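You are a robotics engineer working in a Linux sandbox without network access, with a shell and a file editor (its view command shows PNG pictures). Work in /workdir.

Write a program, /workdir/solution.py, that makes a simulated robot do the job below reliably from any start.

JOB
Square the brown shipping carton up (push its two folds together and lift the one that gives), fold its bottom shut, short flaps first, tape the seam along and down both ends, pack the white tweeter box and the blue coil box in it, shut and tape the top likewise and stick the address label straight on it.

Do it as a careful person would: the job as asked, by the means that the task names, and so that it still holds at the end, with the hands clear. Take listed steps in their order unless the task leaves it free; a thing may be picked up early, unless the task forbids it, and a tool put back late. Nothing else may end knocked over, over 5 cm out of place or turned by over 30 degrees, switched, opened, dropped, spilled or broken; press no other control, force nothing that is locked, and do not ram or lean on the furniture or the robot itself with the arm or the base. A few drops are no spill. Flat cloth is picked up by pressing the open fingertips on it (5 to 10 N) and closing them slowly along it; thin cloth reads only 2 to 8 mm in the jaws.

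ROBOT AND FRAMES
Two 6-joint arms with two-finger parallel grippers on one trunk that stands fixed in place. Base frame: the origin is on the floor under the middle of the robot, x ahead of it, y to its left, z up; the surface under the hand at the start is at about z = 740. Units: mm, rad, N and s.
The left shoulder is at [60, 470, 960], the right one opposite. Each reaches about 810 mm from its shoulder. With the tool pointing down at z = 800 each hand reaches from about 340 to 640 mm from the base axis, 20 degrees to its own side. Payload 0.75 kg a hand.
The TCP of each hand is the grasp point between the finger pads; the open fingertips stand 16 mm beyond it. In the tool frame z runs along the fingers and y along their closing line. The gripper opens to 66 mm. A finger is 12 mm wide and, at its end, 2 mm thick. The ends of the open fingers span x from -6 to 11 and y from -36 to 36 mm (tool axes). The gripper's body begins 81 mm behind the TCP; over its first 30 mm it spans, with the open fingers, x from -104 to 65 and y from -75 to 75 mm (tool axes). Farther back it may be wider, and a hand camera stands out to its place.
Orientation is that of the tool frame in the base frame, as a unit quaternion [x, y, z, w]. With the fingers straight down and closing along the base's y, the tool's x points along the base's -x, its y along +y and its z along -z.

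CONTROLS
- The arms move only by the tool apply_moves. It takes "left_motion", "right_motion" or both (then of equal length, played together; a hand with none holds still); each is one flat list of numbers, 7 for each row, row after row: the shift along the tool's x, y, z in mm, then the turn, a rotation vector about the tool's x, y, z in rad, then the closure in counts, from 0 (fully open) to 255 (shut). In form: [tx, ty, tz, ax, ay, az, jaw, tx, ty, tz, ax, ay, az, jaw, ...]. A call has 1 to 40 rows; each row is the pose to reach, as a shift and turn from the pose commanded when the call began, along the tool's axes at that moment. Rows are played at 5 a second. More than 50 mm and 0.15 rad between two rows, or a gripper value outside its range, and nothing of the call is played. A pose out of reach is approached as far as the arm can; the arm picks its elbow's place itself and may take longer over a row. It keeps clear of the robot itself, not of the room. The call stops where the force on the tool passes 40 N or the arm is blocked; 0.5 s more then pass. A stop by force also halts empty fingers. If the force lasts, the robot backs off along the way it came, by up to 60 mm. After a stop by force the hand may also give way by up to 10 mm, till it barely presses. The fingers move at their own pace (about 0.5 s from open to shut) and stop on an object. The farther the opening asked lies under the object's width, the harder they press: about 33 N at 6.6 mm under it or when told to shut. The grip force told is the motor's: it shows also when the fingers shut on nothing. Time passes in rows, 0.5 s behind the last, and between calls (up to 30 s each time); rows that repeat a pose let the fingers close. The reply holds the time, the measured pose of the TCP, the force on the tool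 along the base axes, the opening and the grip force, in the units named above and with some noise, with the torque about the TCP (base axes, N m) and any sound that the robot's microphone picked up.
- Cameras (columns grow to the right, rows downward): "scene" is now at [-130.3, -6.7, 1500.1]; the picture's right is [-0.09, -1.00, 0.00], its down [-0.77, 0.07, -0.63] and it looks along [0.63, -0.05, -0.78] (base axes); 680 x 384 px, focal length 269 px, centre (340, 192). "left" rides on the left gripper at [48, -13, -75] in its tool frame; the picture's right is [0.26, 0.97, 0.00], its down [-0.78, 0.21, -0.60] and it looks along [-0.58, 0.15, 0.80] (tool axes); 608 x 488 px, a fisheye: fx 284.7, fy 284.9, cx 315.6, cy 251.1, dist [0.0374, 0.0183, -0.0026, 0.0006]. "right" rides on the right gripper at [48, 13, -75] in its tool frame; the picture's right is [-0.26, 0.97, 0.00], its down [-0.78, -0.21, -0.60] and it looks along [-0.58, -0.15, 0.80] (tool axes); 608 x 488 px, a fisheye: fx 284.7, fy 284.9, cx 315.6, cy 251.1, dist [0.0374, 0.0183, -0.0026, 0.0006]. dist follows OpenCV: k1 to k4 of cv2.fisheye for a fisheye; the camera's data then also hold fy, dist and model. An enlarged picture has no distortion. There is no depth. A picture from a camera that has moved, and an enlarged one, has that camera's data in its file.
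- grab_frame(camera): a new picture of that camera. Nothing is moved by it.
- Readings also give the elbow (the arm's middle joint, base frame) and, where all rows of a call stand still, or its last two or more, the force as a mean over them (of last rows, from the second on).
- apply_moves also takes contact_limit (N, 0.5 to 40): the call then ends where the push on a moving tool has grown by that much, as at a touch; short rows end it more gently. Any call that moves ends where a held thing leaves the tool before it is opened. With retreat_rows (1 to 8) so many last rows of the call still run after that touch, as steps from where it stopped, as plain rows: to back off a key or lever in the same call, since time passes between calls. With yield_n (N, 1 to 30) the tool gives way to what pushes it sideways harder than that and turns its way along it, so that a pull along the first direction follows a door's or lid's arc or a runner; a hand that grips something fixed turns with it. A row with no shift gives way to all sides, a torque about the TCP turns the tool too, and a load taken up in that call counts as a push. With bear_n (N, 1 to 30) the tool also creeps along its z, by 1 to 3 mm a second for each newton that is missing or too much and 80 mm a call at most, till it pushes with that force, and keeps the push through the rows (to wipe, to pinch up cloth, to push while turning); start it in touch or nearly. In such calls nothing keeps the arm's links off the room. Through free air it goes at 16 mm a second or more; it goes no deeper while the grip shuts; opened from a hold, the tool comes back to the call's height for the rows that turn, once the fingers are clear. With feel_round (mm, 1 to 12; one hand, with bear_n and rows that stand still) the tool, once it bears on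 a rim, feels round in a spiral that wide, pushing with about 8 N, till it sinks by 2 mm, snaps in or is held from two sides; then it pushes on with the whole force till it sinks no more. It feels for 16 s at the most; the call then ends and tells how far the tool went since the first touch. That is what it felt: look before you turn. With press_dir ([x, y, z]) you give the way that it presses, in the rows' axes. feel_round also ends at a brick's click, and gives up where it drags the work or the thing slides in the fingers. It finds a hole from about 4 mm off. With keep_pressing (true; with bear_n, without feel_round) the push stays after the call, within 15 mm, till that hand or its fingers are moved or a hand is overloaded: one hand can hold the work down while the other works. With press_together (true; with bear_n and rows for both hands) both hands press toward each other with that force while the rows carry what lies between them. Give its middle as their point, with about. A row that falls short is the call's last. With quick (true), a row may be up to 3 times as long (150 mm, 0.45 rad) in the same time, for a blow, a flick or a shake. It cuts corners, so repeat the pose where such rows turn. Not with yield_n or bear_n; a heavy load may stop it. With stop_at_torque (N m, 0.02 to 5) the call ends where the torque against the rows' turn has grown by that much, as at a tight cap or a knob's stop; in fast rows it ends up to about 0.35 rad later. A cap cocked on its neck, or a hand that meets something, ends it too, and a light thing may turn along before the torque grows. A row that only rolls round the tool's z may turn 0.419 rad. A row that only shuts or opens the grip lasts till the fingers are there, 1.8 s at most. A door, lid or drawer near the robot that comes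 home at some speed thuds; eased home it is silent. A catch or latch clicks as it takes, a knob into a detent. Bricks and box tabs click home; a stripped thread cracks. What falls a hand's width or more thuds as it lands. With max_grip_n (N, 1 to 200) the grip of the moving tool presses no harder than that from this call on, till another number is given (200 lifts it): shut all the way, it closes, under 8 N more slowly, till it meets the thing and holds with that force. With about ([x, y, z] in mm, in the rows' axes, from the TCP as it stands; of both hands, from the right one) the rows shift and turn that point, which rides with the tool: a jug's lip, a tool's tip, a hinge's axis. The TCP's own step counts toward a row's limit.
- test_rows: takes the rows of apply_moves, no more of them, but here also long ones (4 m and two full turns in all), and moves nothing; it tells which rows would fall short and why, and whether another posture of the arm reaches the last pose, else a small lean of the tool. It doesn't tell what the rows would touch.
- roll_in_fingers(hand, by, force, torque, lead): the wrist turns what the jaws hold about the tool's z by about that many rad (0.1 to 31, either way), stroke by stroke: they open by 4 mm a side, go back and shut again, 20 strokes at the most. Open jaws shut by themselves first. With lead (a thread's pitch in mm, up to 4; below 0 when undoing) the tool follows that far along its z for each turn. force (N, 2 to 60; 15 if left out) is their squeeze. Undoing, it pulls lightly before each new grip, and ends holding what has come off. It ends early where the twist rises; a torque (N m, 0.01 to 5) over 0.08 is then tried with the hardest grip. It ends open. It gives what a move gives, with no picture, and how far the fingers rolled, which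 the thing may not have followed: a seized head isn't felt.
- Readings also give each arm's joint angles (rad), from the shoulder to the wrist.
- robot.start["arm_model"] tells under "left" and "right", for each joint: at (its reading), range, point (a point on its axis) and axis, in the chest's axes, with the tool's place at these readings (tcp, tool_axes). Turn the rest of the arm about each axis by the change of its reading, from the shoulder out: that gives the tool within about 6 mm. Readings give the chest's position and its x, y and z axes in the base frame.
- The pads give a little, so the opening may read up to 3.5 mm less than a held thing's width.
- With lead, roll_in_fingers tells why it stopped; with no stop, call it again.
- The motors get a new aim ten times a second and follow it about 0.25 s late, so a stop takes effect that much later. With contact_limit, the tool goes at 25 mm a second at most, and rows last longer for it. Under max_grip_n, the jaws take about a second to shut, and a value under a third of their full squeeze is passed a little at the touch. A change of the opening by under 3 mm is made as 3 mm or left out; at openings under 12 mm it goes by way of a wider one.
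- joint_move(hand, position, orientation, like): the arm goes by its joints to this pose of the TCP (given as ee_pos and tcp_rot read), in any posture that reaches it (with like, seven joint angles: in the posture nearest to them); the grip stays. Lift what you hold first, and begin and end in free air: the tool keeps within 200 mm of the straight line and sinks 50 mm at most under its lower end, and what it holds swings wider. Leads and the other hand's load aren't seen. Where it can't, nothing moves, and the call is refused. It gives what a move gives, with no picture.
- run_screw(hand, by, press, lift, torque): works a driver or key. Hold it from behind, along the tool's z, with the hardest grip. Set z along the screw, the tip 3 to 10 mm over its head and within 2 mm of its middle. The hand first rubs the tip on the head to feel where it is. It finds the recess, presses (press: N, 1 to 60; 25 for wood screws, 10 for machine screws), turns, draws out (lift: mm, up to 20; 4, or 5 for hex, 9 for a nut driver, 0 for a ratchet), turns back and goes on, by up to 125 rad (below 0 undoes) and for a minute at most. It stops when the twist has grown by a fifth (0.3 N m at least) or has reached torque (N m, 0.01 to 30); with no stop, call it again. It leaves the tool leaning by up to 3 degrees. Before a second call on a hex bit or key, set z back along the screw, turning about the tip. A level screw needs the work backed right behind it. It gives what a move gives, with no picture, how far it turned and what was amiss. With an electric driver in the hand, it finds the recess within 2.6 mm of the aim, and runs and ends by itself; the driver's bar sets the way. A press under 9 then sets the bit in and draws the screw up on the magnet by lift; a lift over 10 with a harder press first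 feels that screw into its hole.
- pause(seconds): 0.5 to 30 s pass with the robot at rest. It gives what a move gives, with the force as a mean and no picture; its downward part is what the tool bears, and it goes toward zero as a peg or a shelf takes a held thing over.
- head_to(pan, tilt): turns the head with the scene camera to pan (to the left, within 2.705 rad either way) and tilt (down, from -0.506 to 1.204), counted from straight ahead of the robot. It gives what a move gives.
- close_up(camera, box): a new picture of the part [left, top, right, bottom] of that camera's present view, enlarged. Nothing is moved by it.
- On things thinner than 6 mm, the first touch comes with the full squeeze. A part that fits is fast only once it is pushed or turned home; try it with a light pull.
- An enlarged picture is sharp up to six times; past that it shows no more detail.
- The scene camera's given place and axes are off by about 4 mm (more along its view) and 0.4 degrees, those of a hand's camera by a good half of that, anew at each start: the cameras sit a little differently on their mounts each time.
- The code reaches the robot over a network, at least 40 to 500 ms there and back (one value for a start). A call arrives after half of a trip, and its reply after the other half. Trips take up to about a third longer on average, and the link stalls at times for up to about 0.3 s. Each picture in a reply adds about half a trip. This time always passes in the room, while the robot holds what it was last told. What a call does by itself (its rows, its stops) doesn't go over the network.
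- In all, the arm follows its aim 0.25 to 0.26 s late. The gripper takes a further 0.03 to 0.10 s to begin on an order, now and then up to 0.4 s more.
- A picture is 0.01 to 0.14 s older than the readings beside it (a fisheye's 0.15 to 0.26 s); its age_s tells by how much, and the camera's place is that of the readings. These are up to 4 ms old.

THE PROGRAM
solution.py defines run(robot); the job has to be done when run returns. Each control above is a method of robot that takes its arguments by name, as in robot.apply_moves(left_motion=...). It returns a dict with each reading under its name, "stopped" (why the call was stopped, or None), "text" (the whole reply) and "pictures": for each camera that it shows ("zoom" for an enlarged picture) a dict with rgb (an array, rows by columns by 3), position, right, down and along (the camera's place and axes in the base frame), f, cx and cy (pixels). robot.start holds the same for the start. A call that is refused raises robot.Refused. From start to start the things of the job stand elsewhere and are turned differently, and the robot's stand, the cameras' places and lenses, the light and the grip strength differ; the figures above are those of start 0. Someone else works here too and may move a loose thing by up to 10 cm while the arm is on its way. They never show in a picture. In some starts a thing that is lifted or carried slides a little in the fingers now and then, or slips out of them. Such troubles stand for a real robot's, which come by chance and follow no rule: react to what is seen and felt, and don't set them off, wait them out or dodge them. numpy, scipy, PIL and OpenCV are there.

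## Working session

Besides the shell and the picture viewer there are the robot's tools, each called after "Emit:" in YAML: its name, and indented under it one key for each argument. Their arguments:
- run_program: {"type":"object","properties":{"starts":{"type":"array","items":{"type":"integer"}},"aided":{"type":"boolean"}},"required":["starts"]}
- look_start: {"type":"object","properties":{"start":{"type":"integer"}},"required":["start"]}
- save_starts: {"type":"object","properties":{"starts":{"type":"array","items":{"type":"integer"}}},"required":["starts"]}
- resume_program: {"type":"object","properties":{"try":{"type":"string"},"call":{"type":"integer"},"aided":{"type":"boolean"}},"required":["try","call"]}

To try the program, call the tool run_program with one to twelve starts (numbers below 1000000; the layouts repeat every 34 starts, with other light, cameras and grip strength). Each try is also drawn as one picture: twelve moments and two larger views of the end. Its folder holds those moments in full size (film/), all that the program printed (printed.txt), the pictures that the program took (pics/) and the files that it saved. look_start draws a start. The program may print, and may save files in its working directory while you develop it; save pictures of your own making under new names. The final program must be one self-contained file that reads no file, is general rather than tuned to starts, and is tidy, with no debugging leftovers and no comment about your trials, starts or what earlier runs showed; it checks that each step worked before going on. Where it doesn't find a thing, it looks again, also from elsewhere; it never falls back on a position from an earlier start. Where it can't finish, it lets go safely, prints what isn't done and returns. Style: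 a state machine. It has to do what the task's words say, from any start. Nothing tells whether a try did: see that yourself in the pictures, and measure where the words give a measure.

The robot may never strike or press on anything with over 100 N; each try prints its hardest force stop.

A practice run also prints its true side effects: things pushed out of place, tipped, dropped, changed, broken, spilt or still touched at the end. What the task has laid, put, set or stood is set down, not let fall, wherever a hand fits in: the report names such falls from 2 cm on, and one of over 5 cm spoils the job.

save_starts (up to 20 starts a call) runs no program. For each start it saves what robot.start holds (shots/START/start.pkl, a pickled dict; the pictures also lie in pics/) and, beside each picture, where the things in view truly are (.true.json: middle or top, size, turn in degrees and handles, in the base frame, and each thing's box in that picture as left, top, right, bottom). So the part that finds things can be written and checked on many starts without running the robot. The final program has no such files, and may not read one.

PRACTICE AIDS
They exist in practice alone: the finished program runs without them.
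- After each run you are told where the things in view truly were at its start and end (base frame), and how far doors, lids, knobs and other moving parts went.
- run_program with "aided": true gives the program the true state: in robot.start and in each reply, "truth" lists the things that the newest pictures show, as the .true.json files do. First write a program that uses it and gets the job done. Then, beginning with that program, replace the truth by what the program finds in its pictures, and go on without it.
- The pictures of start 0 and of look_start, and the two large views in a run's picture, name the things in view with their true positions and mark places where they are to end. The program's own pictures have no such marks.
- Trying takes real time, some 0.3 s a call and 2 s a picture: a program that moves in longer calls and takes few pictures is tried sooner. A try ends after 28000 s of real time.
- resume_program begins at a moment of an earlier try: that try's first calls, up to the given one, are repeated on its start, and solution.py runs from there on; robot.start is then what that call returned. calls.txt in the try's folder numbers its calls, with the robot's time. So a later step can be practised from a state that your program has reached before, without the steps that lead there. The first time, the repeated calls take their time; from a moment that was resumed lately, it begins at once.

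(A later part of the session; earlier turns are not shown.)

View /workdir/scratch/m.png

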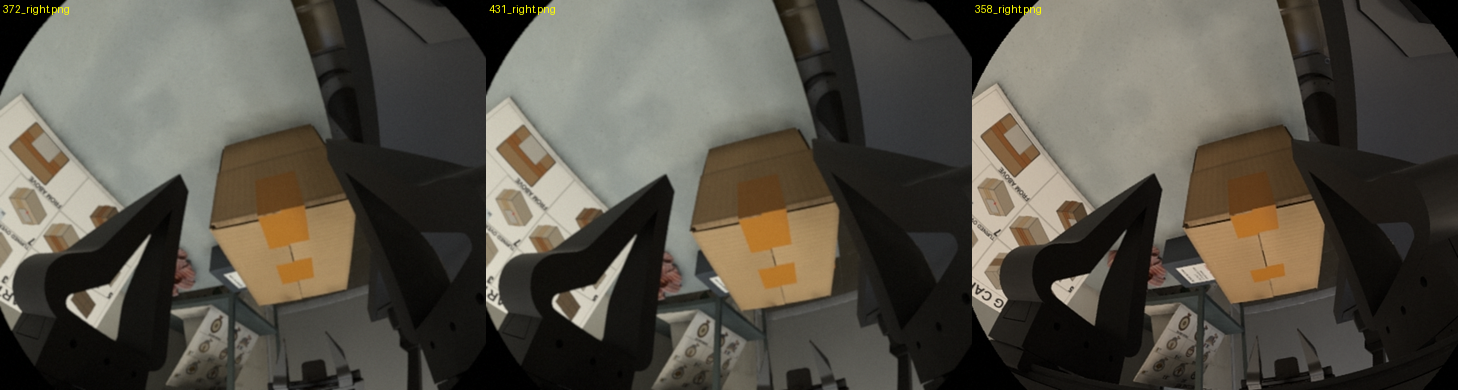

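```bash
cd /workdir; wc -l src/*.py; grep -n "def \|^class " src/h_job.py
```

```text
   251 src/a_geometry.py
   277 src/b_vision.py
   110 src/c_things.py
   219 src/d_rig.py
   294 src/e_scene.py
   242 src/f_plans.py
   267 src/g_planner.py
   588 src/h_job.py
   156 src/z_dev.py
  2404 total
17:def arrived(room_at, here, goal, strokes):
22:class Job:
26:    def __init__(self, robot):
40:    def run(self, state):
62:    def let_go(self):
89:    def carton(self):
93:    def unpacked(self):
96:    def lying(self, values):
99:    def standing(self, values, on_flaps, short=0, long=0):
102:    def reach_for(self, name, planner):
103:        def plan_for(values):
110:    def locate_tray(self):
119:    def slide_tray(self, goal):
145:    def nudge_feeder(self, aside):
162:    def squeeze(self, plan):
173:    def bring(self, room_at, spots, what):
190:    def bring_to_work(self):
193:    def check_shut(self, hand):
200:    def survey(self):
211:    def make_room(self):
217:    def lay_out(self):
236:    def flank(self, plan):
242:    def push_open(self):
261:    def take_fold(self):
270:    def raise_fold(self):
277:    def overbend(self):
295:    def find_carton(self):
311:    def stand_up(self):
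331:    def fold_short(self):
344:    def fold_long(self):
356:    def hold_flaps(self):
370:    def take_gun(self):
379:    def grip_handle(self, plan):
385:    def raise_gun(self, plan, way_down):
391:    def lay_gun_down(self):
398:    def tape(self):
411:    def find_gun(self):
423:    def topple_gun(self):
430:    def fetch_gun(self):
434:        def ways(roll, swing):
447:    def shove_gun(self):
454:    def check_tape(self):
471:    def lay_over(self):
486:    def pack(self):
508:    def take_label(self):
525:    def lay_label(self):
547:    def find_label(self):
558:    def press_label(self):
574:    def dab(self, spot, along):
578:    def tidy_up(self):
586:def run(robot):
```

```bash
cd /workdir; cat src/d_rig.py
```

```text
# ---------------------------------------------------------------- the robot

SCENE = 'scene'
SHOULDER_LIFT = np.eye(6)[1]


class Stopped(Trouble):
    """The robot ended a move early."""


def corrected(picture, errors):
    """The picture with its camera's true place. Errors: six joint offsets, then the mount's shift and turn."""
    read = true = Pose(np.zeros(3), np.eye(3))
    if picture['camera'] in HANDS:
        read, true = (forward(picture['camera'], picture['joints'] + offsets) for offsets in (0, errors[:6]))
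    place, axes = picture['given']
    right, down, along = (true.axes @ matrix(errors[9:]) @ read.axes.T @ axes).T
    return {**picture, 'position': true.place + true.axes @ (read.axes.T @ (place - read.place) + errors[6:9]),
            'right': right, 'down': down, 'along': along}


class Arm:
    """One arm: the pose wanted (aim), the pose sent for it, and where the hand has got to."""

    def __init__(self, hand, reply):
        self.hand, self.errors = hand, np.zeros(12)
        self.play = vec((0.12, 1.1, 0.38, 0.1, 0.2, 0.18), (0, -0.5, -0.1, 0, -0.1, 0))     # friction and sag
        self.read(reply)
        self.restart(OPEN)

    def read(self, reply):
        self.joints = np.delete(reply[self.hand + '_joint angles'], 2)
        self.gap, self.force = reply[self.hand + '_finger_gap'], vec(*reply[self.hand + '_ft_force'])
        self.reading = vec(*reply[self.hand + '_ee_pos']), vec(*reply[self.hand + '_tcp_rot'])

    def restart(self, gap):
        """After a stop the robot counts its rows from where the hand is."""
        self.aim, self.sent = self.pose._replace(gap=gap), forward(self.hand, self.joints)
        self.slack, self.trim = np.zeros(6), np.zeros((2, 6))

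    def recalibrate(self, errors):
        self.aim = forward(self.hand, inverse(self.hand, self.aim) + (errors - self.errors)[:6])._replace(gap=self.aim.gap)
        self.errors = errors

    @property
    def pose(self):
        return forward(self.hand, self.joints + self.errors[:6])

    @property
    def tip(self):
        return self.pose.place + self.pose.axes @ TIP

    @property
    def lag(self):
        return self.pose.place - self.aim.place

    @property
    def holds(self):
        return self.aim.gap == 0 and self.gap > 1.5

    def command(self, pose):
        """Takes a new aim, and gives the pose to send for it: one that leads by the joints' friction and sag."""
        q = inverse(self.hand, pose)
        travel = np.degrees(q - inverse(self.hand, self.aim))
        self.aim, self.slack = pose, np.clip(self.slack + np.clip(travel / 0.12, -1.2, 1.2), -1, 1)
        far = (norm(wrist(self.hand, pose)[:2]) - 450) / 100
        friction, sag = self.play + self.trim + np.outer((0.2, -0.3), SHOULDER_LIFT) * far
        lead = np.radians(self.slack * friction + sag)
        return forward(self.hand, q + lead - self.errors[:6])._replace(gap=pose.gap)

    def shortfall(self):
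        """The friction and the sag that would explain what the hand, at rest in free air, misses its aim by."""
        miss = np.clip(np.degrees(inverse(self.hand, self.aim) - self.joints - self.errors[:6]), -1, 1)
        return vec(self.slack, np.ones(6)) * miss * (np.abs(self.slack) > 0.9), miss


class Rig:
    """The robot's controls, in the base frame and calibrated."""

    def __init__(self, robot):
        self.robot = robot
        self.arms = {hand: Arm(hand, robot.start) for hand in HANDS}
        self.casts = {camera: colour_cast(picture) for camera, picture in robot.start['pictures'].items()}
        self.head_errors, self.view = np.zeros(12), None

    def call(self, control, **arguments):
        try:
            reply = getattr(self.robot, control)(**arguments)
        except self.robot.Refused as refusal:
            raise Trouble(f'{control} was refused: {refusal}') from None
        if 'left_joint angles' in reply:
            for arm in self.arms.values():
                arm.read(reply)
        return reply

    def take_over(self, hand):
        """A small move by the joints makes the robot count its rows from where the hand is."""
        place, rotation = self.arms[hand].reading
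        place = place + Z * 10 + unit(at(SHOULDER[hand] - place, 0)) * 30
        self.call('joint_move', hand=hand, position=place.tolist(), orientation=rotation.tolist())
        self.arms[hand].restart(self.arms[hand].aim.gap)

    def wait(self, seconds):
        for part in np.diff(np.linspace(0, seconds, int(np.ceil(seconds / 30)) + 1)):
            self.call('pause', seconds=float(part))

    def move(self, plan, step=12.0, angle=0.1, rest=2, **options):
        """Takes each hand of the plan through its poses, in time with the other, and rests there for some rows."""
        aims = {hand: [self.arms[hand].aim] for hand in plan}
        for goals in zip(*plan.values()):
            n = max(steps(aims[hand][-1], goal, step, angle) for hand, goal in zip(plan, goals))
            for path, goal in zip(aims.values(), goals):
                start = path[-1]
                goal = goal._replace(gap=start.gap) if goal.gap is None else goal
                path += [between(start, goal, k / n) for k in range(1, n + 1)]
        for hand, path in aims.items():
            limit = min(room(hand, path[0]), 0) - 3
            check(all(room(hand, pose) > limit for pose in path[1:]), f'the {hand} hand cannot follow its path')
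        rows = {hand: [self.arms[hand].sent] for hand in plan}
        for poses in list(zip(*aims.values()))[1:]:
            goals = [self.arms[hand].command(pose) for hand, pose in zip(plan, poses)]
            n = max(steps(path[-1], goal, 48, 0.145) for path, goal in zip(rows.values(), goals))
            for path, goal in zip(rows.values(), goals):
                path += [between(path[-1], goal, k / n) for k in range(1, n + 1)]
        rows = {hand: path[1:] + path[-1:] * rest for hand, path in rows.items()}
        for first in range(0, len(rows[hand]), 40):
            self.send({hand: path[first:first + 40] for hand, path in rows.items()}, options)

    def send(self, rows, options):
        motions = {}
        for hand, path in rows.items():
            place, axes, _ = self.arms[hand].sent
            motions[hand + '_motion'] = [float(x) for pose in path for x in (
                *(axes.T @ (pose.place - place)), *rotvec(axes.T @ pose.axes), round(255 * (1 - pose.gap / OPEN)))]
        reply = self.call('apply_moves', **motions, **options)
        short = re.search(r'(\w+) hand out of reach.*?row (\d+)(?:.*?short by ([\d.]+) mm)?', reply['text'])
        for hand, arm in self.arms.items():
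            if reply['stopped'] or short and hand in rows:
                arm.restart(rows[hand][-1].gap if hand in rows else arm.aim.gap)
        if reply['stopped']:
            raise Stopped(reply['stopped'])
        for hand, path in rows.items():
            self.arms[hand].sent = path[int(short[2]) - 1 if short else -1]
        if short:       # the robot counts its next rows from as far as the arm could go
            arm = self.arms[short[1]]
            arm.sent = shifted(arm.sent, -unit(wrist(arm.hand, arm.sent)) * float(short[3] or 0))
            raise Stopped(short[0])

    def carry(self, hand, poses, **options):
        """Takes a hand that holds something through the poses; after a stop it goes on from where it is."""
        arm, path = self.arms[hand], filled([self.arms[hand].aim, *poses])[1:]
        for _ in range(2):
            with contextlib.suppress(Stopped):
                return self.move({hand: poses}, **options)
            check(arm.holds, f'the {hand} hand has lost what it held')
            poses = path[np.argmin([norm(pose.place - arm.aim.place) for pose in path]):]
        self.move({hand: poses}, **options)

    def shift(self, hand, by, gap=None, **options):
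        self.move({hand: [shifted(self.arms[hand].aim, by, gap)]}, **options)

    def grip(self, hand, gap, force=200):
        """Opens or shuts the fingers, and gives the opening that they have come to."""
        self.shift(hand, 0, gap, rest=7, max_grip_n=force)
        return self.arms[hand].gap

    def settle(self, *hands):
        for _ in range(3):
            off = [self.arms[hand] for hand in hands if norm(self.arms[hand].lag) > 1.5]
            if not off:
                break
            for arm in off:
                change, miss = arm.shortfall()
                arm.trim += 0.4 * change
                arm.slack = np.where(np.abs(miss) > 0.12, np.sign(miss), arm.slack)
            self.move({arm.hand: [arm.aim] for arm in off})

    def advance(self, hand, way, distance, lag=4.0, step=3.0, stall=0.6, against=None, level=None):
        """Moves a hand along the way till it stalls, missing that share of each step, and has fallen behind by `lag`;
        gives how far, or None. What a hand that it presses against gives way counts too. Till they touch, the
        fingertips are kept at the `level`."""
        def behind():
            return ((self.arms[against].lag if against else 0) - self.arms[hand].lag) @ way

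        if way[2] < -0.9:       # near its shoulder an arm is much stiffer upward
            give = (norm((self.arms[hand].tip - SHOULDER[hand])[:2]) / 450) ** 2 / 2.5
            step, lag = min(step, 10 * give), min(lag, 17 * give)
        free = behind()
        for gone in np.arange(step, distance + step, step):
            before = behind()
            rise = 0.6 * np.clip(level - self.arms[hand].tip[2], -3, 3) if level and before - free < 1 else 0
            self.shift(hand, way * step + Z * rise, rest=1)
            if gone == step or behind() - before < stall * step:
                free = behind()
            if behind() - free > lag or self.arms[hand].force[2] > 28:
                return gone
        return None

    def turn_head(self, pan, tilt):
        self.call('head_to', pan=pan, tilt=tilt)
        self.view = self.look(SCENE)

    def look(self, camera, points=None):
        """A calibrated picture; the scene camera zooms in on the points."""
        if points is None or camera != SCENE:
            picture = self.call('grab_frame', camera=camera)['pictures'][camera]
        else:
            pixels, size = project(self.view, points), vec(*self.view['rgb'].shape[1::-1])
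            half = size / 2 * np.clip((np.ptp(pixels, axis=0) + 24) / size, 1 / 5, 1).max()
            middle = np.clip((pixels.min(0) + pixels.max(0)) / 2, half, size - half)
            box = [int(round(x)) for x in (*(middle - half), *(middle + half))]
            picture = self.call('close_up', camera=camera, box=box)['pictures']['zoom']
        axes = np.stack([picture['right'], picture['down'], picture['along']], 1)
        picture = {**picture, 'camera': camera, 'cast': self.casts[camera], 'given': (vec(*picture['position']), axes), 'maps': {}}
        if camera == SCENE:
            return corrected(picture, self.head_errors)
        return corrected({**picture, 'joints': self.arms[camera].joints}, self.arms[camera].errors)
```

```bash
cd /workdir; sed -n 1,330p src/h_job.py
```

```text
# ---------------------------------------------------------------- the job

STEPS = SQUARE, BOTTOM, PACK, TOP, STICK, TIDY = ('square the carton', 'shut the bottom', 'pack the boxes', 'shut the top',
                                                  'stick the label on straight', 'put the tray back')
CREASE_HEIGHTS = 9, 7.5, 10.5       # a fold gives only if it is pushed at the crease between its two layers
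FOLD_ARC = (20, 22), (28, 16), (36, 12), (45, 9), (55, 7), (65, 5), (76, 4), (86, 3)      # its angle, and the push in mm
TRIES, STROKES = 8, 13
# After trouble a state begins anew, or these earlier ones do.
FALLBACK = {**dict.fromkeys(('push_open', 'take_fold', 'raise_fold', 'overbend', 'stand_up', 'fold_short', 'fold_long', 'lay_over'),
                            'find_carton'),
            **dict.fromkeys(('take_gun', 'tape', 'topple_gun', 'fetch_gun', 'shove_gun'), 'find_gun'), 'check_tape': 'hold_flaps',
            **dict.fromkeys(('take_label', 'lay_label'), 'find_label')}


def arrived(room_at, here, goal, strokes):
    """Whether the carton has room enough here; the more strokes it has taken, the less will do."""
    return room_at(here) > (0 if strokes and apart(here, goal) < 15 else max(3 - strokes / 3, 0))


class Job:
    """The state machine. Each state does one step, checks it and returns the next state; after trouble the hands
    let go and the state begins anew, with a fresh look."""

    def __init__(self, robot):
        self.rig = Rig(robot)
        self.scene = Scene(self.rig)
        self.planner = Planner(self.scene)
        self.things, self.arms = self.scene.things, self.rig.arms
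        self.on_flaps = True            # the carton stands on its top flaps while its bottom is shut
        self.halves = 0                 # how many halves of the seam are taped
        self.stroked = False            # tape has been laid, but not looked at
        self.nudged = False             # the feeder has been pushed aside
        self.attempt = 0                # how often the present state has been tried before
        self.packed = []
        self.tray_home = self.gun_home = self.feeder_home = self.held_gun = self.way_down = self.pinch = None
        self.done = set()

    def run(self, state):
        tries = collections.Counter()
        while state:
            step = state.__name__, self.on_flaps, self.halves, len(self.packed)
            self.attempt = tries[step]
            tries[step] += 1
            if self.attempt == TRIES:
                break
            try:
                state = state()
            except Exception as trouble:        # whatever went wrong, the hands let go safely
                print(f'{state.__name__}: {trouble}')
                self.let_go()
                state = getattr(self, FALLBACK.get(state.__name__, state.__name__))
        with contextlib.suppress(Trouble):
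            if TIDY not in self.done and self.tray_home is not None:
                self.tidy_up()
        with contextlib.suppress(Trouble):
            self.scene.park(*HANDS)
        left = [step for step in STEPS if step not in self.done]
        print(f'Not done: {", ".join(left)}.' if left else 'The job is done.')

    def let_go(self):
        """Sets down what the right hand holds; opens the fingers a little, draws the hands back and parks them."""
        right = self.arms[RIGHT]
        for attempt in range(5):
            with contextlib.suppress(Trouble):
                if right.holds and self.held_gun and attempt < 3:
                    self.rig.move({RIGHT: [right.pose._replace(gap=0) if attempt else drawn_back(right.pose)]})
                    self.lay_gun_down()
                elif right.holds:
                    self.rig.advance(RIGHT, -Z, 240, step=5)
                    self.rig.grip(RIGHT, min(right.gap + 25, OPEN))
                    self.rig.shift(RIGHT, Z * 60)
        self.held_gun, self.scene.free_hands = None, HANDS
        things = [TABLE_TOP, *self.scene.solids()]
        near = {hand: arm.pose._replace(gap=min(arm.gap + 12, OPEN)) for hand, arm in self.arms.items()
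                if clearance(hull(arm.pose), things) < 40}
        for poses in (near, {hand: drawn_back(pose) for hand, pose in near.items()}) if near else ():
            with contextlib.suppress(Trouble):
                self.rig.move({hand: [pose] for hand, pose in poses.items()}, max_grip_n=200)
        for hand in HANDS:
            with contextlib.suppress(Trouble):
                self.scene.park(hand)
                self.rig.take_over(hand)

    # ------------------------------------------------------------ what several states need

    @property
    def carton(self):
        return self.things[CARTON].values

    @property
    def unpacked(self):
        return [name for name in BOXES if name not in self.packed]

    def lying(self, values):
        return Thing(functools.partial(lying_carton, shut=BOTTOM in self.done), values, [10], 4)

    def standing(self, values, on_flaps, short=0, long=0):
        return Thing(functools.partial(standing_carton, on_flaps=on_flaps), [*values[:3], short, short, long, long, 90], [8, 8, 8, 8, 5])

    def reach_for(self, name, planner):
        def plan_for(values):
            rating, plan = planner(values)
            check(rating > -1, f'the {name} is out of reach')
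            return plan

        return self.scene.reach_for(name, plan_for)

    def locate_tray(self):
        """Finds the tray, and the boxes that it has taken along."""
        before = self.things[PARTS_TRAY].values
        values = self.scene.locate(PARTS_TRAY).values
        for name in self.unpacked:
            self.things[name].values = self.things[name].values + values - before
            self.scene.glance(name, SCENE, reach=30)
        return values

    def slide_tray(self, goal):
        """The left hand slides the tray, with what is in it, to the goal; it presses down, but not near the table's edge."""
        start = self.things[PARTS_TRAY].values
        if norm((goal - start)[:2]) < 12:
            return
        plan = self.reach_for(PARTS_TRAY, lambda values: self.planner.sliding(values, vec(*goal[:2], values[2])))
        self.rig.move(part(plan, 1, 2))
        self.rig.settle(LEFT)
        self.rig.move(part(plan, 2, 3), step=6)
        left = self.arms[LEFT]
        if left.tip[1] < self.scene.left - 5:
            check(self.rig.advance(LEFT, -Z, 22, lag=2.5, step=2), 'the fingertips do not find the table')
            self.rig.shift(LEFT, Z * (left.lag[2] + 1), step=3)
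        else:       # beyond the table's edge a push would tip the tray
            self.rig.shift(LEFT, Z * np.clip(TABLE + 6 - left.tip[2], -8, 2), step=3)
        check(2 < self.rig.grip(LEFT, 0, 15) < 11, "the tray's rim was missed")
        path = filled([left.aim, shifted(plan[LEFT][3], Z * (left.aim.place - plan[LEFT][2].place)[2])])
        self.rig.carry(LEFT, [shifted(pose, Z * (-3 if pose.place[1] < self.scene.left - 40 else 1)) for pose in path], step=8)
        self.rig.grip(LEFT, 17)
        self.rig.move(part(plan, 4))
        self.things[PARTS_TRAY].values = vec(*goal[:2], start[2])
        for name in self.unpacked:
            self.things[name].values = self.things[name].values + at(goal - start, 0)
        self.scene.park(LEFT)
        check(norm((self.locate_tray() - goal)[:2]) < 15, 'the tray did not come along')

    def nudge_feeder(self, aside):
        """Pushes the feeder till it stands so far to the left of its place."""
        home = Frame(self.feeder_home)
        self.nudged = True
        for _ in range(4):
            by = aside - (Frame(self.scene.locate(FEEDER).values)(30) - home(30)) @ home.v
            if abs(by) < 7:
                self.nudged = aside > 0
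                return
            plan = self.reach_for(FEEDER, lambda values: self.planner.nudging(values, by))
            self.rig.move(part(plan, 1, 2))
            self.rig.settle(*plan)
            self.rig.move(part(plan, 2), step=6)
            self.things[FEEDER].values[:2] += home.v[:2] * by
            self.scene.park(*plan)
        raise Trouble('the feeder does not move')

    def squeeze(self, plan):
        """The left hand comes to its wall, and the right one presses the carton against it; gives the rest of the plan."""
        self.rig.move(part(plan, 1, 2))
        self.rig.settle(*HANDS)
        self.rig.move({LEFT: plan[LEFT][2:3]}, step=4)
        gone = self.rig.advance(RIGHT, unit(plan[RIGHT][2].place - plan[RIGHT][1].place), 44, lag=7, against=LEFT)
        check(gone, 'the fingertips do not meet the carton')
        tips = {hand: np.array([pose.place + pose.axes @ TIP for pose in poses]) for hand, poses in plan.items()}
        ways = [unit(right - left) * (gone - 14) for left, right in zip(tips[LEFT], tips[RIGHT])]
        return {LEFT: plan[LEFT][3:], RIGHT: [shifted(pose, -way) for pose, way in zip(plan[RIGHT], ways)][3:]}

    def bring(self, room_at, spots, what):
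        """Unless there is room where the carton stands, slides and turns it, stroke by stroke, to a spot with room."""
        carrying, goal = functools.partial(self.planner.carrying, on_flaps=self.on_flaps), None
        for strokes in range(STROKES):
            if arrived(room_at, self.scene.locate(CARTON).values[:3], goal, strokes):
                return
            if goal is None:
                if self.planner.free(body(WORK_SPOTS[0]), CARTON, FEEDER) < 12:
                    self.slide_tray(self.planner.tray_away(self.locate_tray()))
                goal = choose(spots, lambda spot: least(rating(spot) for rating in (self.planner.stands, room_at)), what)
            end = self.planner.stroke(self.carton[:3], goal, TURNING_SPOTS, body, carrying)
            plan = self.squeeze(self.reach_for(CARTON, lambda values: carrying(values[:3], end)))
            self.rig.move(part(plan, 0, -1), step=8, angle=0.07)
            self.things[CARTON].values[:3] = end
            self.rig.move(part(plan, -1), step=20)
        raise Trouble('the carton does not come to its spot')

    def bring_to_work(self):
        self.bring(functools.partial(self.planner.work_room, on_flaps=self.on_flaps), WORK_SPOTS, 'fold and tape the carton')

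    def check_shut(self, hand):
        """The long flaps are shut if the fingertips that press on them are at the height of the walls."""
        height = self.arms[hand].tip[2] - wall_middle(self.on_flaps) - LONG_HINGE
        check(-8 < height < 10, 'the long flaps do not lie shut')

    # ------------------------------------------------------------ states: squaring up

    def survey(self):
        for hand in HANDS:
            self.rig.take_over(hand)
        self.things.clear()
        self.scene.park(*HANDS)
        self.rig.turn_head(-0.35, 0.85)
        self.scene.survey()
        self.scene.calibrate()
        self.tray_home, self.gun_home, self.feeder_home = (self.scene.locate(name).values.copy() for name in (PARTS_TRAY, TAPE_GUN, FEEDER))
        return self.make_room

    def make_room(self):
        self.slide_tray(self.planner.tray_away(self.locate_tray()))
        if self.planner.flat_spot(self.carton)[0] < 1.5:
            self.nudge_feeder(42)
        return self.lay_out

    def lay_out(self):
        """Slides the flat carton to where both hands reach its folds."""
        goal = None
        for strokes in range(STROKES):
            if arrived(self.planner.flat_room, self.scene.locate(CARTON).values, goal, strokes):
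                return self.push_open
            rating, goal = self.planner.flat_spot(self.carton)
            check(rating > 0, 'there is no room to square the carton')
            end = self.planner.stroke(self.carton, goal, FLAT_SPOTS, flat_carton, self.planner.dragging)
            plan = self.reach_for(CARTON, lambda values: self.planner.dragging(values, end))
            self.rig.move(part(plan, 1, 2))
            depths = {hand: self.rig.advance(hand, -Z, 36, lag=8 if hand == LEFT else 5.5) for hand in plan}
            check(all(depths.values()), 'the fingertips do not meet the carton')
            plan = offset(plan, {hand: Z * (10 - depth) for hand, depth in depths.items()})
            self.rig.move(part(plan, 2, -1), step=8)
            self.things[CARTON].values = end
            self.rig.move(part(plan, -1), step=20)
        raise Trouble('the flat carton does not come to its spot')

    def flank(self, plan):
        """Takes the hands down beside the folds, the left one to the table."""
        self.rig.move(part(plan, 1, 2))
        self.rig.settle(*HANDS)
        check(self.rig.advance(LEFT, -Z, 21, lag=2.5), 'the left fingertips do not find the table')

    def push_open(self):
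        """Pushes the folds together, and lifts the right one as it gives."""
        self.flank(self.reach_for(CARTON, lambda values: self.planner.squaring(opened(values, 0))))
        frame, left, right = Frame(opened(self.carton, 0)), self.arms[LEFT], self.arms[RIGHT]
        check(self.rig.advance(RIGHT, -Z, 21, lag=2.5), 'the right fingertip does not find the table')
        level = right.tip[2] + CREASE_HEIGHTS[self.attempt % len(CREASE_HEIGHTS)]
        self.rig.shift(RIGHT, Z * (level - right.aim.place[2] - (right.aim.axes @ TIP)[2]))
        self.rig.settle(RIGHT)
        check(self.rig.advance(RIGHT, -frame.u, 60, lag=14, stall=0.3, level=level), 'the folds were missed')
        fold = (left.aim.place + left.aim.axes @ TIP - frame.middle) @ frame.u
        self.things[CARTON] = self.lying([*frame(fold + LENGTH / 2 + 2)[:2], frame.yaw, 28])
        span, lift = norm(right.tip - left.tip), [shifted(right.aim, Z * up - frame.u * push) for up, push in ((0, 0), (24, 0), (27, 7))]
        self.rig.move({RIGHT: lift[1:]}, step=4)
        self.rig.move({RIGHT: [on_arc(Frame(self.carton), shear, push) for shear, push in FOLD_ARC[:2]]}, step=10)
        if norm(right.tip - left.tip) > span - 3:
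            self.rig.move({RIGHT: [*lift[1::-1], shifted(lift[0], frame.u * 25)]}, step=8)
            raise Trouble('the fold does not give')
        return self.raise_fold

    def take_fold(self):
        """Takes up the carton again where it has sprung back, part of the way or all of it."""
        if self.carton[3] < 12:
            self.things[CARTON] = Thing(flat_carton, vec(*Frame(self.carton)(WIDTH / 2)[:2], self.carton[2]))
            return self.lay_out
        self.flank(self.reach_for(CARTON, self.planner.squaring))
        self.rig.move({RIGHT: [on_arc(Frame(self.carton), self.carton[3], push, -5) for push in (-8, 12)]}, step=4)
        return self.raise_fold

    def raise_fold(self):
        frame = Frame(self.carton)
        self.rig.move({RIGHT: [on_arc(frame, shear, push) for shear, push in FOLD_ARC if shear >= min(self.carton[3] + 5, 86)]}, step=10)
        self.carton[3] = 86
        check(self.scene.glance(CARTON, SCENE, reach=30) and self.carton[3] > 70, 'the carton has not risen')
        return self.overbend

    def overbend(self):
        """Bends the creases well past square, and holds them there, so that they spring back to square."""
        frame, right = Frame(self.carton), self.arms[RIGHT]
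        check(self.rig.advance(RIGHT, -Z, 30, lag=4, step=2), 'the finger does not meet the carton')
        pressed, found = (pose.place - on_arc(frame, self.carton[3], 0).place for pose in (right.aim, right.pose))
        self.rig.shift(LEFT, Z * 8 - frame.u * 10)
        self.scene.park(LEFT)
        self.rig.move({RIGHT: [shifted(on_arc(frame, shear, 0), pressed) for shear in range(90, 111, 5)]}, step=10)
        # The crease would close on the outer fingertip, so the inner one takes over.
        self.rig.move({RIGHT: [shifted(on_wall(frame, shear, tilt=tilt), found) for shear, tilt in ((114, 0), (120, -8), (130, -8))]}, step=8)
        self.rig.advance(RIGHT, -Z, 20, lag=2.5, step=2)
        self.rig.wait(90)
        self.rig.move({RIGHT: [shifted(on_wall(frame, shear, up), found) for shear, up in ((128, 0), (115, 0), (100, 2), (90, 70))]}, step=10)
        self.carton[3] = 90
        check(self.scene.glance(CARTON, SCENE) and abs(self.carton[3] - 90) < 8, 'the carton is not square')
        self.done.add(SQUARE)
        return self.stand_up

    def find_carton(self):
        """Looks how the carton has come to rest, and goes on from there."""
        self.scene.park(*HANDS)
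        place, upended = self.carton[:3], BOTTOM not in self.done
        if SQUARE not in self.done:
            cases = [(self.lying([*place, shear]), self.take_fold) for shear in (5, 30, 55, 85)]
        elif upended or PACK in self.done:
            cases = [(self.standing(place, upended), self.fold_short), (self.lying([*place, 90]), self.stand_up),
                     *((self.standing(place, upended, 90, long), self.fold_long) for long in (0, SPRUNG))]
        else:
            cases = [(self.standing(place, False), self.pack), (self.lying([*place, 90]), self.stand_up),
                     (self.standing(place, True, 90, 90), self.lay_over)]
        state = cases[self.scene.seek(CARTON, *(thing for thing, _ in cases), reach=200, turns=48)][1]
        self.on_flaps = upended or state == self.lay_over
        return state

    def stand_up(self):
        """Takes the lying carton by its upper long flap, and stands it with that end up."""
        goal = self.planner.standing_spot(self.carton, self.on_flaps)
        plan = self.reach_for(CARTON, lambda values: self.planner.raising(values, goal, self.on_flaps))
        self.rig.move(part(plan, 1, 2))
        self.rig.settle(RIGHT)
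        self.rig.move(part(plan, 2, 3))
        self.rig.move(part(plan, 3, 4), step=5, rest=5, max_grip_n=200)
        check(0.8 < self.arms[RIGHT].gap < 12, 'the flap was missed')
        self.things[CARTON] = self.standing(goal, self.on_flaps)
        self.rig.carry(RIGHT, plan[RIGHT][4:7], step=10, angle=0.07)
        self.rig.advance(RIGHT, -Z, 70, step=4)
        self.rig.grip(RIGHT, 30)
        self.rig.shift(RIGHT, Z * 75)
        self.scene.park(RIGHT)
        check(self.scene.glance(CARTON, SCENE), 'the carton does not stand')
        return self.fold_short if self.on_flaps else self.pack

    # ------------------------------------------------------------ states: shutting an end
```

```bash
cd /workdir; sed -n 330,600p src/h_job.py
```

```text
    def fold_short(self):
        self.bring_to_work()
        plan = self.reach_for(CARTON, lambda values: self.planner.short_flaps(values, self.on_flaps))
        self.rig.move(part(plan, 1, 2), max_grip_n=200)
        self.rig.settle(*HANDS)
        self.rig.move(part(plan, 2, -5), step=8)
        for k in (-5, -4, -3):
            with contextlib.suppress(Stopped):
                self.rig.move(part(plan, k, k + 1), rest=4)
        self.rig.move(part(plan, -3), step=15)
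        self.carton[3:5] = 90
        return self.fold_long

    def fold_long(self):
        plan = self.reach_for(CARTON, lambda values: self.planner.long_flaps(values, self.on_flaps))
        self.rig.move(part(plan, 1, 2))
        self.rig.settle(*HANDS)
        self.rig.move(part(plan, 2), step=6)
        for hand in HANDS:
            self.rig.advance(hand, -Z, 30, lag=2.5)
            self.check_shut(hand)
        clear = wall_middle(self.on_flaps) + LONG_HINGE + 78
        self.rig.move({hand: [raised(hand, arm.aim, clear, 0)] for hand, arm in self.arms.items()})
        return self.hold_flaps

    def hold_flaps(self):
        """Brings the half of the seam that is not taped to the right, and holds the flaps down with the left hand."""
        self.carton[5:7] = 90 if self.halves else SPRUNG
        self.scene.park(RIGHT)
        self.bring_to_work()
        self.scene.park(RIGHT)
        plan = self.reach_for(CARTON, lambda values: (0, {LEFT: [hold_pose(values, self.on_flaps, up) for up in (75, 15)]}))
        self.rig.settle(LEFT)
        self.rig.move(part(plan, 1), step=8)
        self.rig.advance(LEFT, -Z, 51, lag=9)
        self.check_shut(LEFT)
        self.carton[5:7] = 90
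        return self.take_gun

    def take_gun(self):
        self.scene.free_hands = [RIGHT]
        plan = self.reach_for(TAPE_GUN, self.planner.arming)
        check(self.scene.glance(CARTON, SCENE, reach=30), 'the carton is not where it was held')
        if apart(self.things[TAPE_GUN].values, self.gun_home) > 50:
            self.gun_home = self.things[TAPE_GUN].values[:3]
        self.raise_gun(plan, gun_plan(self.gun_home))
        return self.tape

    def grip_handle(self, plan):
        self.rig.move({RIGHT: [shifted(plan[RIGHT][1], Z * 15)]}, step=7)
        self.rig.settle(RIGHT)
        self.rig.move(part(plan, 1, 2), step=5)
        check(15 < self.rig.grip(RIGHT, 0) < 30, "the tape gun's handle was missed")

    def raise_gun(self, plan, way_down):
        self.grip_handle(plan)
        del self.things[TAPE_GUN]
        self.held_gun, self.way_down = IN_LINE, way_down[RIGHT][::-1]
        self.rig.carry(RIGHT, plan[RIGHT][2:], step=15, angle=0.08, rest=4)

    def lay_gun_down(self):
        *arc, down, above = self.way_down
        self.rig.carry(RIGHT, [*arc, down._replace(gap=0)], step=15, angle=0.08)
        self.rig.grip(RIGHT, OPEN)
        self.things[TAPE_GUN], self.held_gun = Thing(resting_gun, self.gun_home), None
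        self.rig.move({RIGHT: [above]})

    def tape(self):
        """Tapes from the middle of the seam to its right end, and down that end."""
        for first, last in ((0, 2), (2, 3), (3, 7), (7, 8), (8, None)):
            check(self.arms[RIGHT].holds, 'the tape gun is not in the hand')
            self.held_gun = self.scene.measure(RIGHT, self.held_gun, gun)
            plan = roller_plan(self.carton, self.on_flaps, self.held_gun, ROLLER_WAY[first:last], range(0, 13, 3))
            self.rig.move(plan, step=8, angle=0.06, rest=4)
        self.stroked = True
        self.lay_gun_down()
        self.rig.move({LEFT: [hold_pose(self.carton, self.on_flaps, 70)]})
        self.scene.free_hands = HANDS
        return self.check_tape

    def find_gun(self):
        """Looks how the gun has come to rest, in case it has slipped from the hand."""
        self.scene.park(*HANDS)
        self.scene.seek(TAPE_GUN, *(Thing(resting_gun, [*self.gun_home, *rest], [4, 8]) for rest in GUN_RESTS), reach=330)
        values = self.things[TAPE_GUN].values
        values[2] = wrap(values[2])
        if values[4]:
            return self.topple_gun
        if values[3] or apart(values, self.gun_home) > 40:
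            return self.fetch_gun
        return self.check_tape if self.stroked else self.hold_flaps

    def topple_gun(self):
        plan = self.reach_for(TAPE_GUN, self.planner.toppling)
        self.rig.move(part(plan, 1, 2))
        self.rig.settle(RIGHT)
        self.rig.move(part(plan, 2), step=8)
        return self.find_gun

    def fetch_gun(self):
        """Takes the gun up and lays it on its plate: in its place, or turned if the wrist cannot do it in one go."""
        lying = self.things[TAPE_GUN].values

        def ways(roll, swing):
            return self.planner.fetching(lying, roll), self.planner.fetching(self.gun_home + Z * swing, roll + lying[3])

        options = [(roll, swing) for swing in (0, 45, -45, 90, -90) for roll in (lying[3], lying[3] + 180)]
        room_left, (roll, swing) = best(options, lambda option: min(rating for rating, _ in ways(*option)), 2)
        if room_left < 0:
            return self.shove_gun
        way_down = ways(roll, swing)[1][1]
        self.raise_gun(self.reach_for(TAPE_GUN, lambda values: self.planner.fetching(values, roll)), way_down)
        self.scene.travel(RIGHT, self.way_down[0])
        self.lay_gun_down()
        return self.find_gun

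    def shove_gun(self):
        plan = self.reach_for(TAPE_GUN, lambda values: self.planner.shoving(values, self.gun_home))
        self.grip_handle(plan)
        self.rig.move(part(plan, 2, -1), step=8, rest=7)
        self.rig.move(part(plan, -1))
        return self.find_gun

    def check_tape(self):
        self.stroked = False
        frame = Frame(self.scene.locate(CARTON).values)
        top = wall_middle(self.on_flaps) - TABLE + LONG_HINGE
        self.scene.travel(RIGHT, view_pose(self.carton, self.on_flaps), rest=6)
        picture = self.rig.look(RIGHT)
        check(taped(picture, [frame(along, 0, top) for along in range(0, 101, 10)], frame.v), 'the seam is not taped')
        check(taped(picture, [frame(LENGTH / 2 + CARD, 0, top - down) for down in range(15, 41, 5)], frame.v),
              'the tape does not run down the end')
        self.halves += 1
        if self.halves == 1:
            self.carton[2] -= 180
            return self.hold_flaps
        self.halves = 0
        self.done.add(BOTTOM if self.on_flaps else TOP)
        return self.lay_over if self.on_flaps else self.take_label

    def lay_over(self):
        self.bring(lambda carton: self.planner.lying_spot(carton)[0] * 2, WORK_SPOTS, 'lay the carton over')
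        lying = self.planner.lying_spot(self.carton[:3])[1]
        plan = self.squeeze(self.reach_for(CARTON, lambda values: self.planner.tipping(values, lying)))
        self.rig.move(plan, step=8, angle=0.06)
        for hand in HANDS:      # a fingertip that has dug into the card comes free as the fingers open
            self.rig.grip(hand, OPEN)
        self.on_flaps = False
        self.things[CARTON] = self.lying(lying)
        self.scene.park(*HANDS)
        check(self.scene.glance(CARTON, SCENE), 'the carton does not lie on its side')
        return self.stand_up

    # ------------------------------------------------------------ states: packing and labelling

    def pack(self):
        name = self.unpacked[0]
        floor = TABLE + 4 + sum(BOXES[other][2] for other in self.packed)
        self.scene.locate(CARTON)
        self.slide_tray(self.planner.tray_near(self.locate_tray(), self.carton))
        plan = self.reach_for(name, lambda values: self.planner.packing(name, values, self.carton, floor))
        self.rig.move({RIGHT: [shifted(plan[RIGHT][1], Z * 32)]})
        self.rig.settle(RIGHT)
        self.rig.move(part(plan, 1, 2), step=6)
        check(abs(self.rig.grip(RIGHT, 0, 10) - BOXES[name][0]) < 5, f'the {name} box was missed')
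        self.rig.carry(RIGHT, plan[RIGHT][2:6], step=15)
        check(abs(self.arms[RIGHT].gap - BOXES[name][0]) < 5, f'the {name} box has slipped')
        self.rig.move(part(plan, 6), step=3)
        self.rig.grip(RIGHT, OPEN)
        self.rig.move({RIGHT: [plan[RIGHT][4]._replace(gap=OPEN)]})
        self.packed.append(name)
        del self.things[name]
        if self.unpacked:
            return self.pack
        self.done.add(PACK)
        return self.fold_short

    def take_label(self):
        self.scene.park(*HANDS)
        self.things[CARTON] = Thing(shut_carton, self.carton[:3])
        feeder = self.scene.locate(FEEDER).values
        pinches = collections.deque(self.planner.pinches(feeder))
        pinches.rotate(-self.attempt)
        labelling = functools.partial(self.planner.labelling, feeder=feeder, pinches=pinches)
        self.bring(lambda carton: labelling(carton)[0], LABEL_SPOTS, 'stick the label on')
        self.pinch = labelling(self.carton)[1]
        plan = self.reach_for(FEEDER, lambda values: self.planner.peeling(values, *self.pinch, *self.things[CARTON].solids))
        self.rig.move(part(plan, 1, 2))
        self.rig.settle(LEFT)
        self.rig.move(part(plan, 2, 3), step=4)
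        self.rig.grip(LEFT, 0)
        self.rig.move(part(plan, 4), step=5)
        return self.lay_label

    def lay_label(self):
        """The left hand lays the label down as the cameras guide it; the right one holds it while the left lets go."""
        held, roll = pinched(*self.pinch), self.pinch[1]
        spot = label_spot(self.carton)
        self.scene.travel(LEFT, self.planner.laying(spot, held, roll)[1][LEFT][0], skeleton(label(*held[:2])))
        self.scene.travel(RIGHT, view_pose(spot, False))
        check(self.scene.glance(CARTON, SCENE, RIGHT), 'the carton is not in its place')
        spot = label_spot(self.carton)
        for _ in range(2):
            self.rig.settle(LEFT)
            held = self.scene.measure(LEFT, held, label)
            plan = self.planner.laying(spot, held, roll)[1]
            self.rig.move(part(plan, 0, 1), rest=4)
        self.rig.move(part(plan, 1, 6), step=4)
        self.scene.travel(RIGHT, dab_pose(spot, 20, 70))
        self.dab(spot, 20)
        self.rig.move(part(plan, 6), step=4)
        self.scene.park(LEFT)
        self.rig.shift(RIGHT, Z * 50)
        self.things[STUCK_LABEL] = Thing(stuck_label, spot)
        return self.press_label

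    def find_label(self):
        """Looks whether the label is still on the feeder, or on the carton by now; else it should be in the hand."""
        self.scene.park(*HANDS)
        if self.scene.glance(FEEDER, SCENE) or not self.pinch:
            return self.take_label
        self.things[STUCK_LABEL] = Thing(stuck_label, label_spot(self.scene.locate(CARTON).values))
        if self.scene.glance(STUCK_LABEL, SCENE, reach=40):
            return self.press_label
        del self.things[STUCK_LABEL]
        return self.lay_label

    def press_label(self):
        self.things[FEEDER].model = empty_feeder
        self.scene.park(RIGHT)
        check(self.scene.glance(STUCK_LABEL, SCENE, reach=40), 'the label is not on the carton')
        spot = self.things[STUCK_LABEL].values
        self.scene.travel(RIGHT, dab_pose(spot, 48, 50))
        for along in (48, -15, -48):
            self.dab(spot, along)
            self.rig.shift(RIGHT, Z * 30)
        self.scene.park(RIGHT)
        self.scene.locate(CARTON)
        check(self.scene.glance(STUCK_LABEL, SCENE, reach=40), 'the label is not on the carton')
        if abs(self.things[STUCK_LABEL].yaw - self.carton[2]) < 5:
            self.done.add(STICK)
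        return self.tidy_up

    def dab(self, spot, along):
        self.rig.move({RIGHT: [dab_pose(spot, along, 25), dab_pose(spot, along, 8)]})
        self.rig.advance(RIGHT, -Z, 24, lag=3)

    def tidy_up(self):
        self.scene.park(RIGHT)
        self.slide_tray(self.tray_home)
        if self.nudged:
            self.nudge_feeder(0)
        self.done.add(TIDY)


def run(robot):
    job = Job(robot)
    job.run(job.survey)
```

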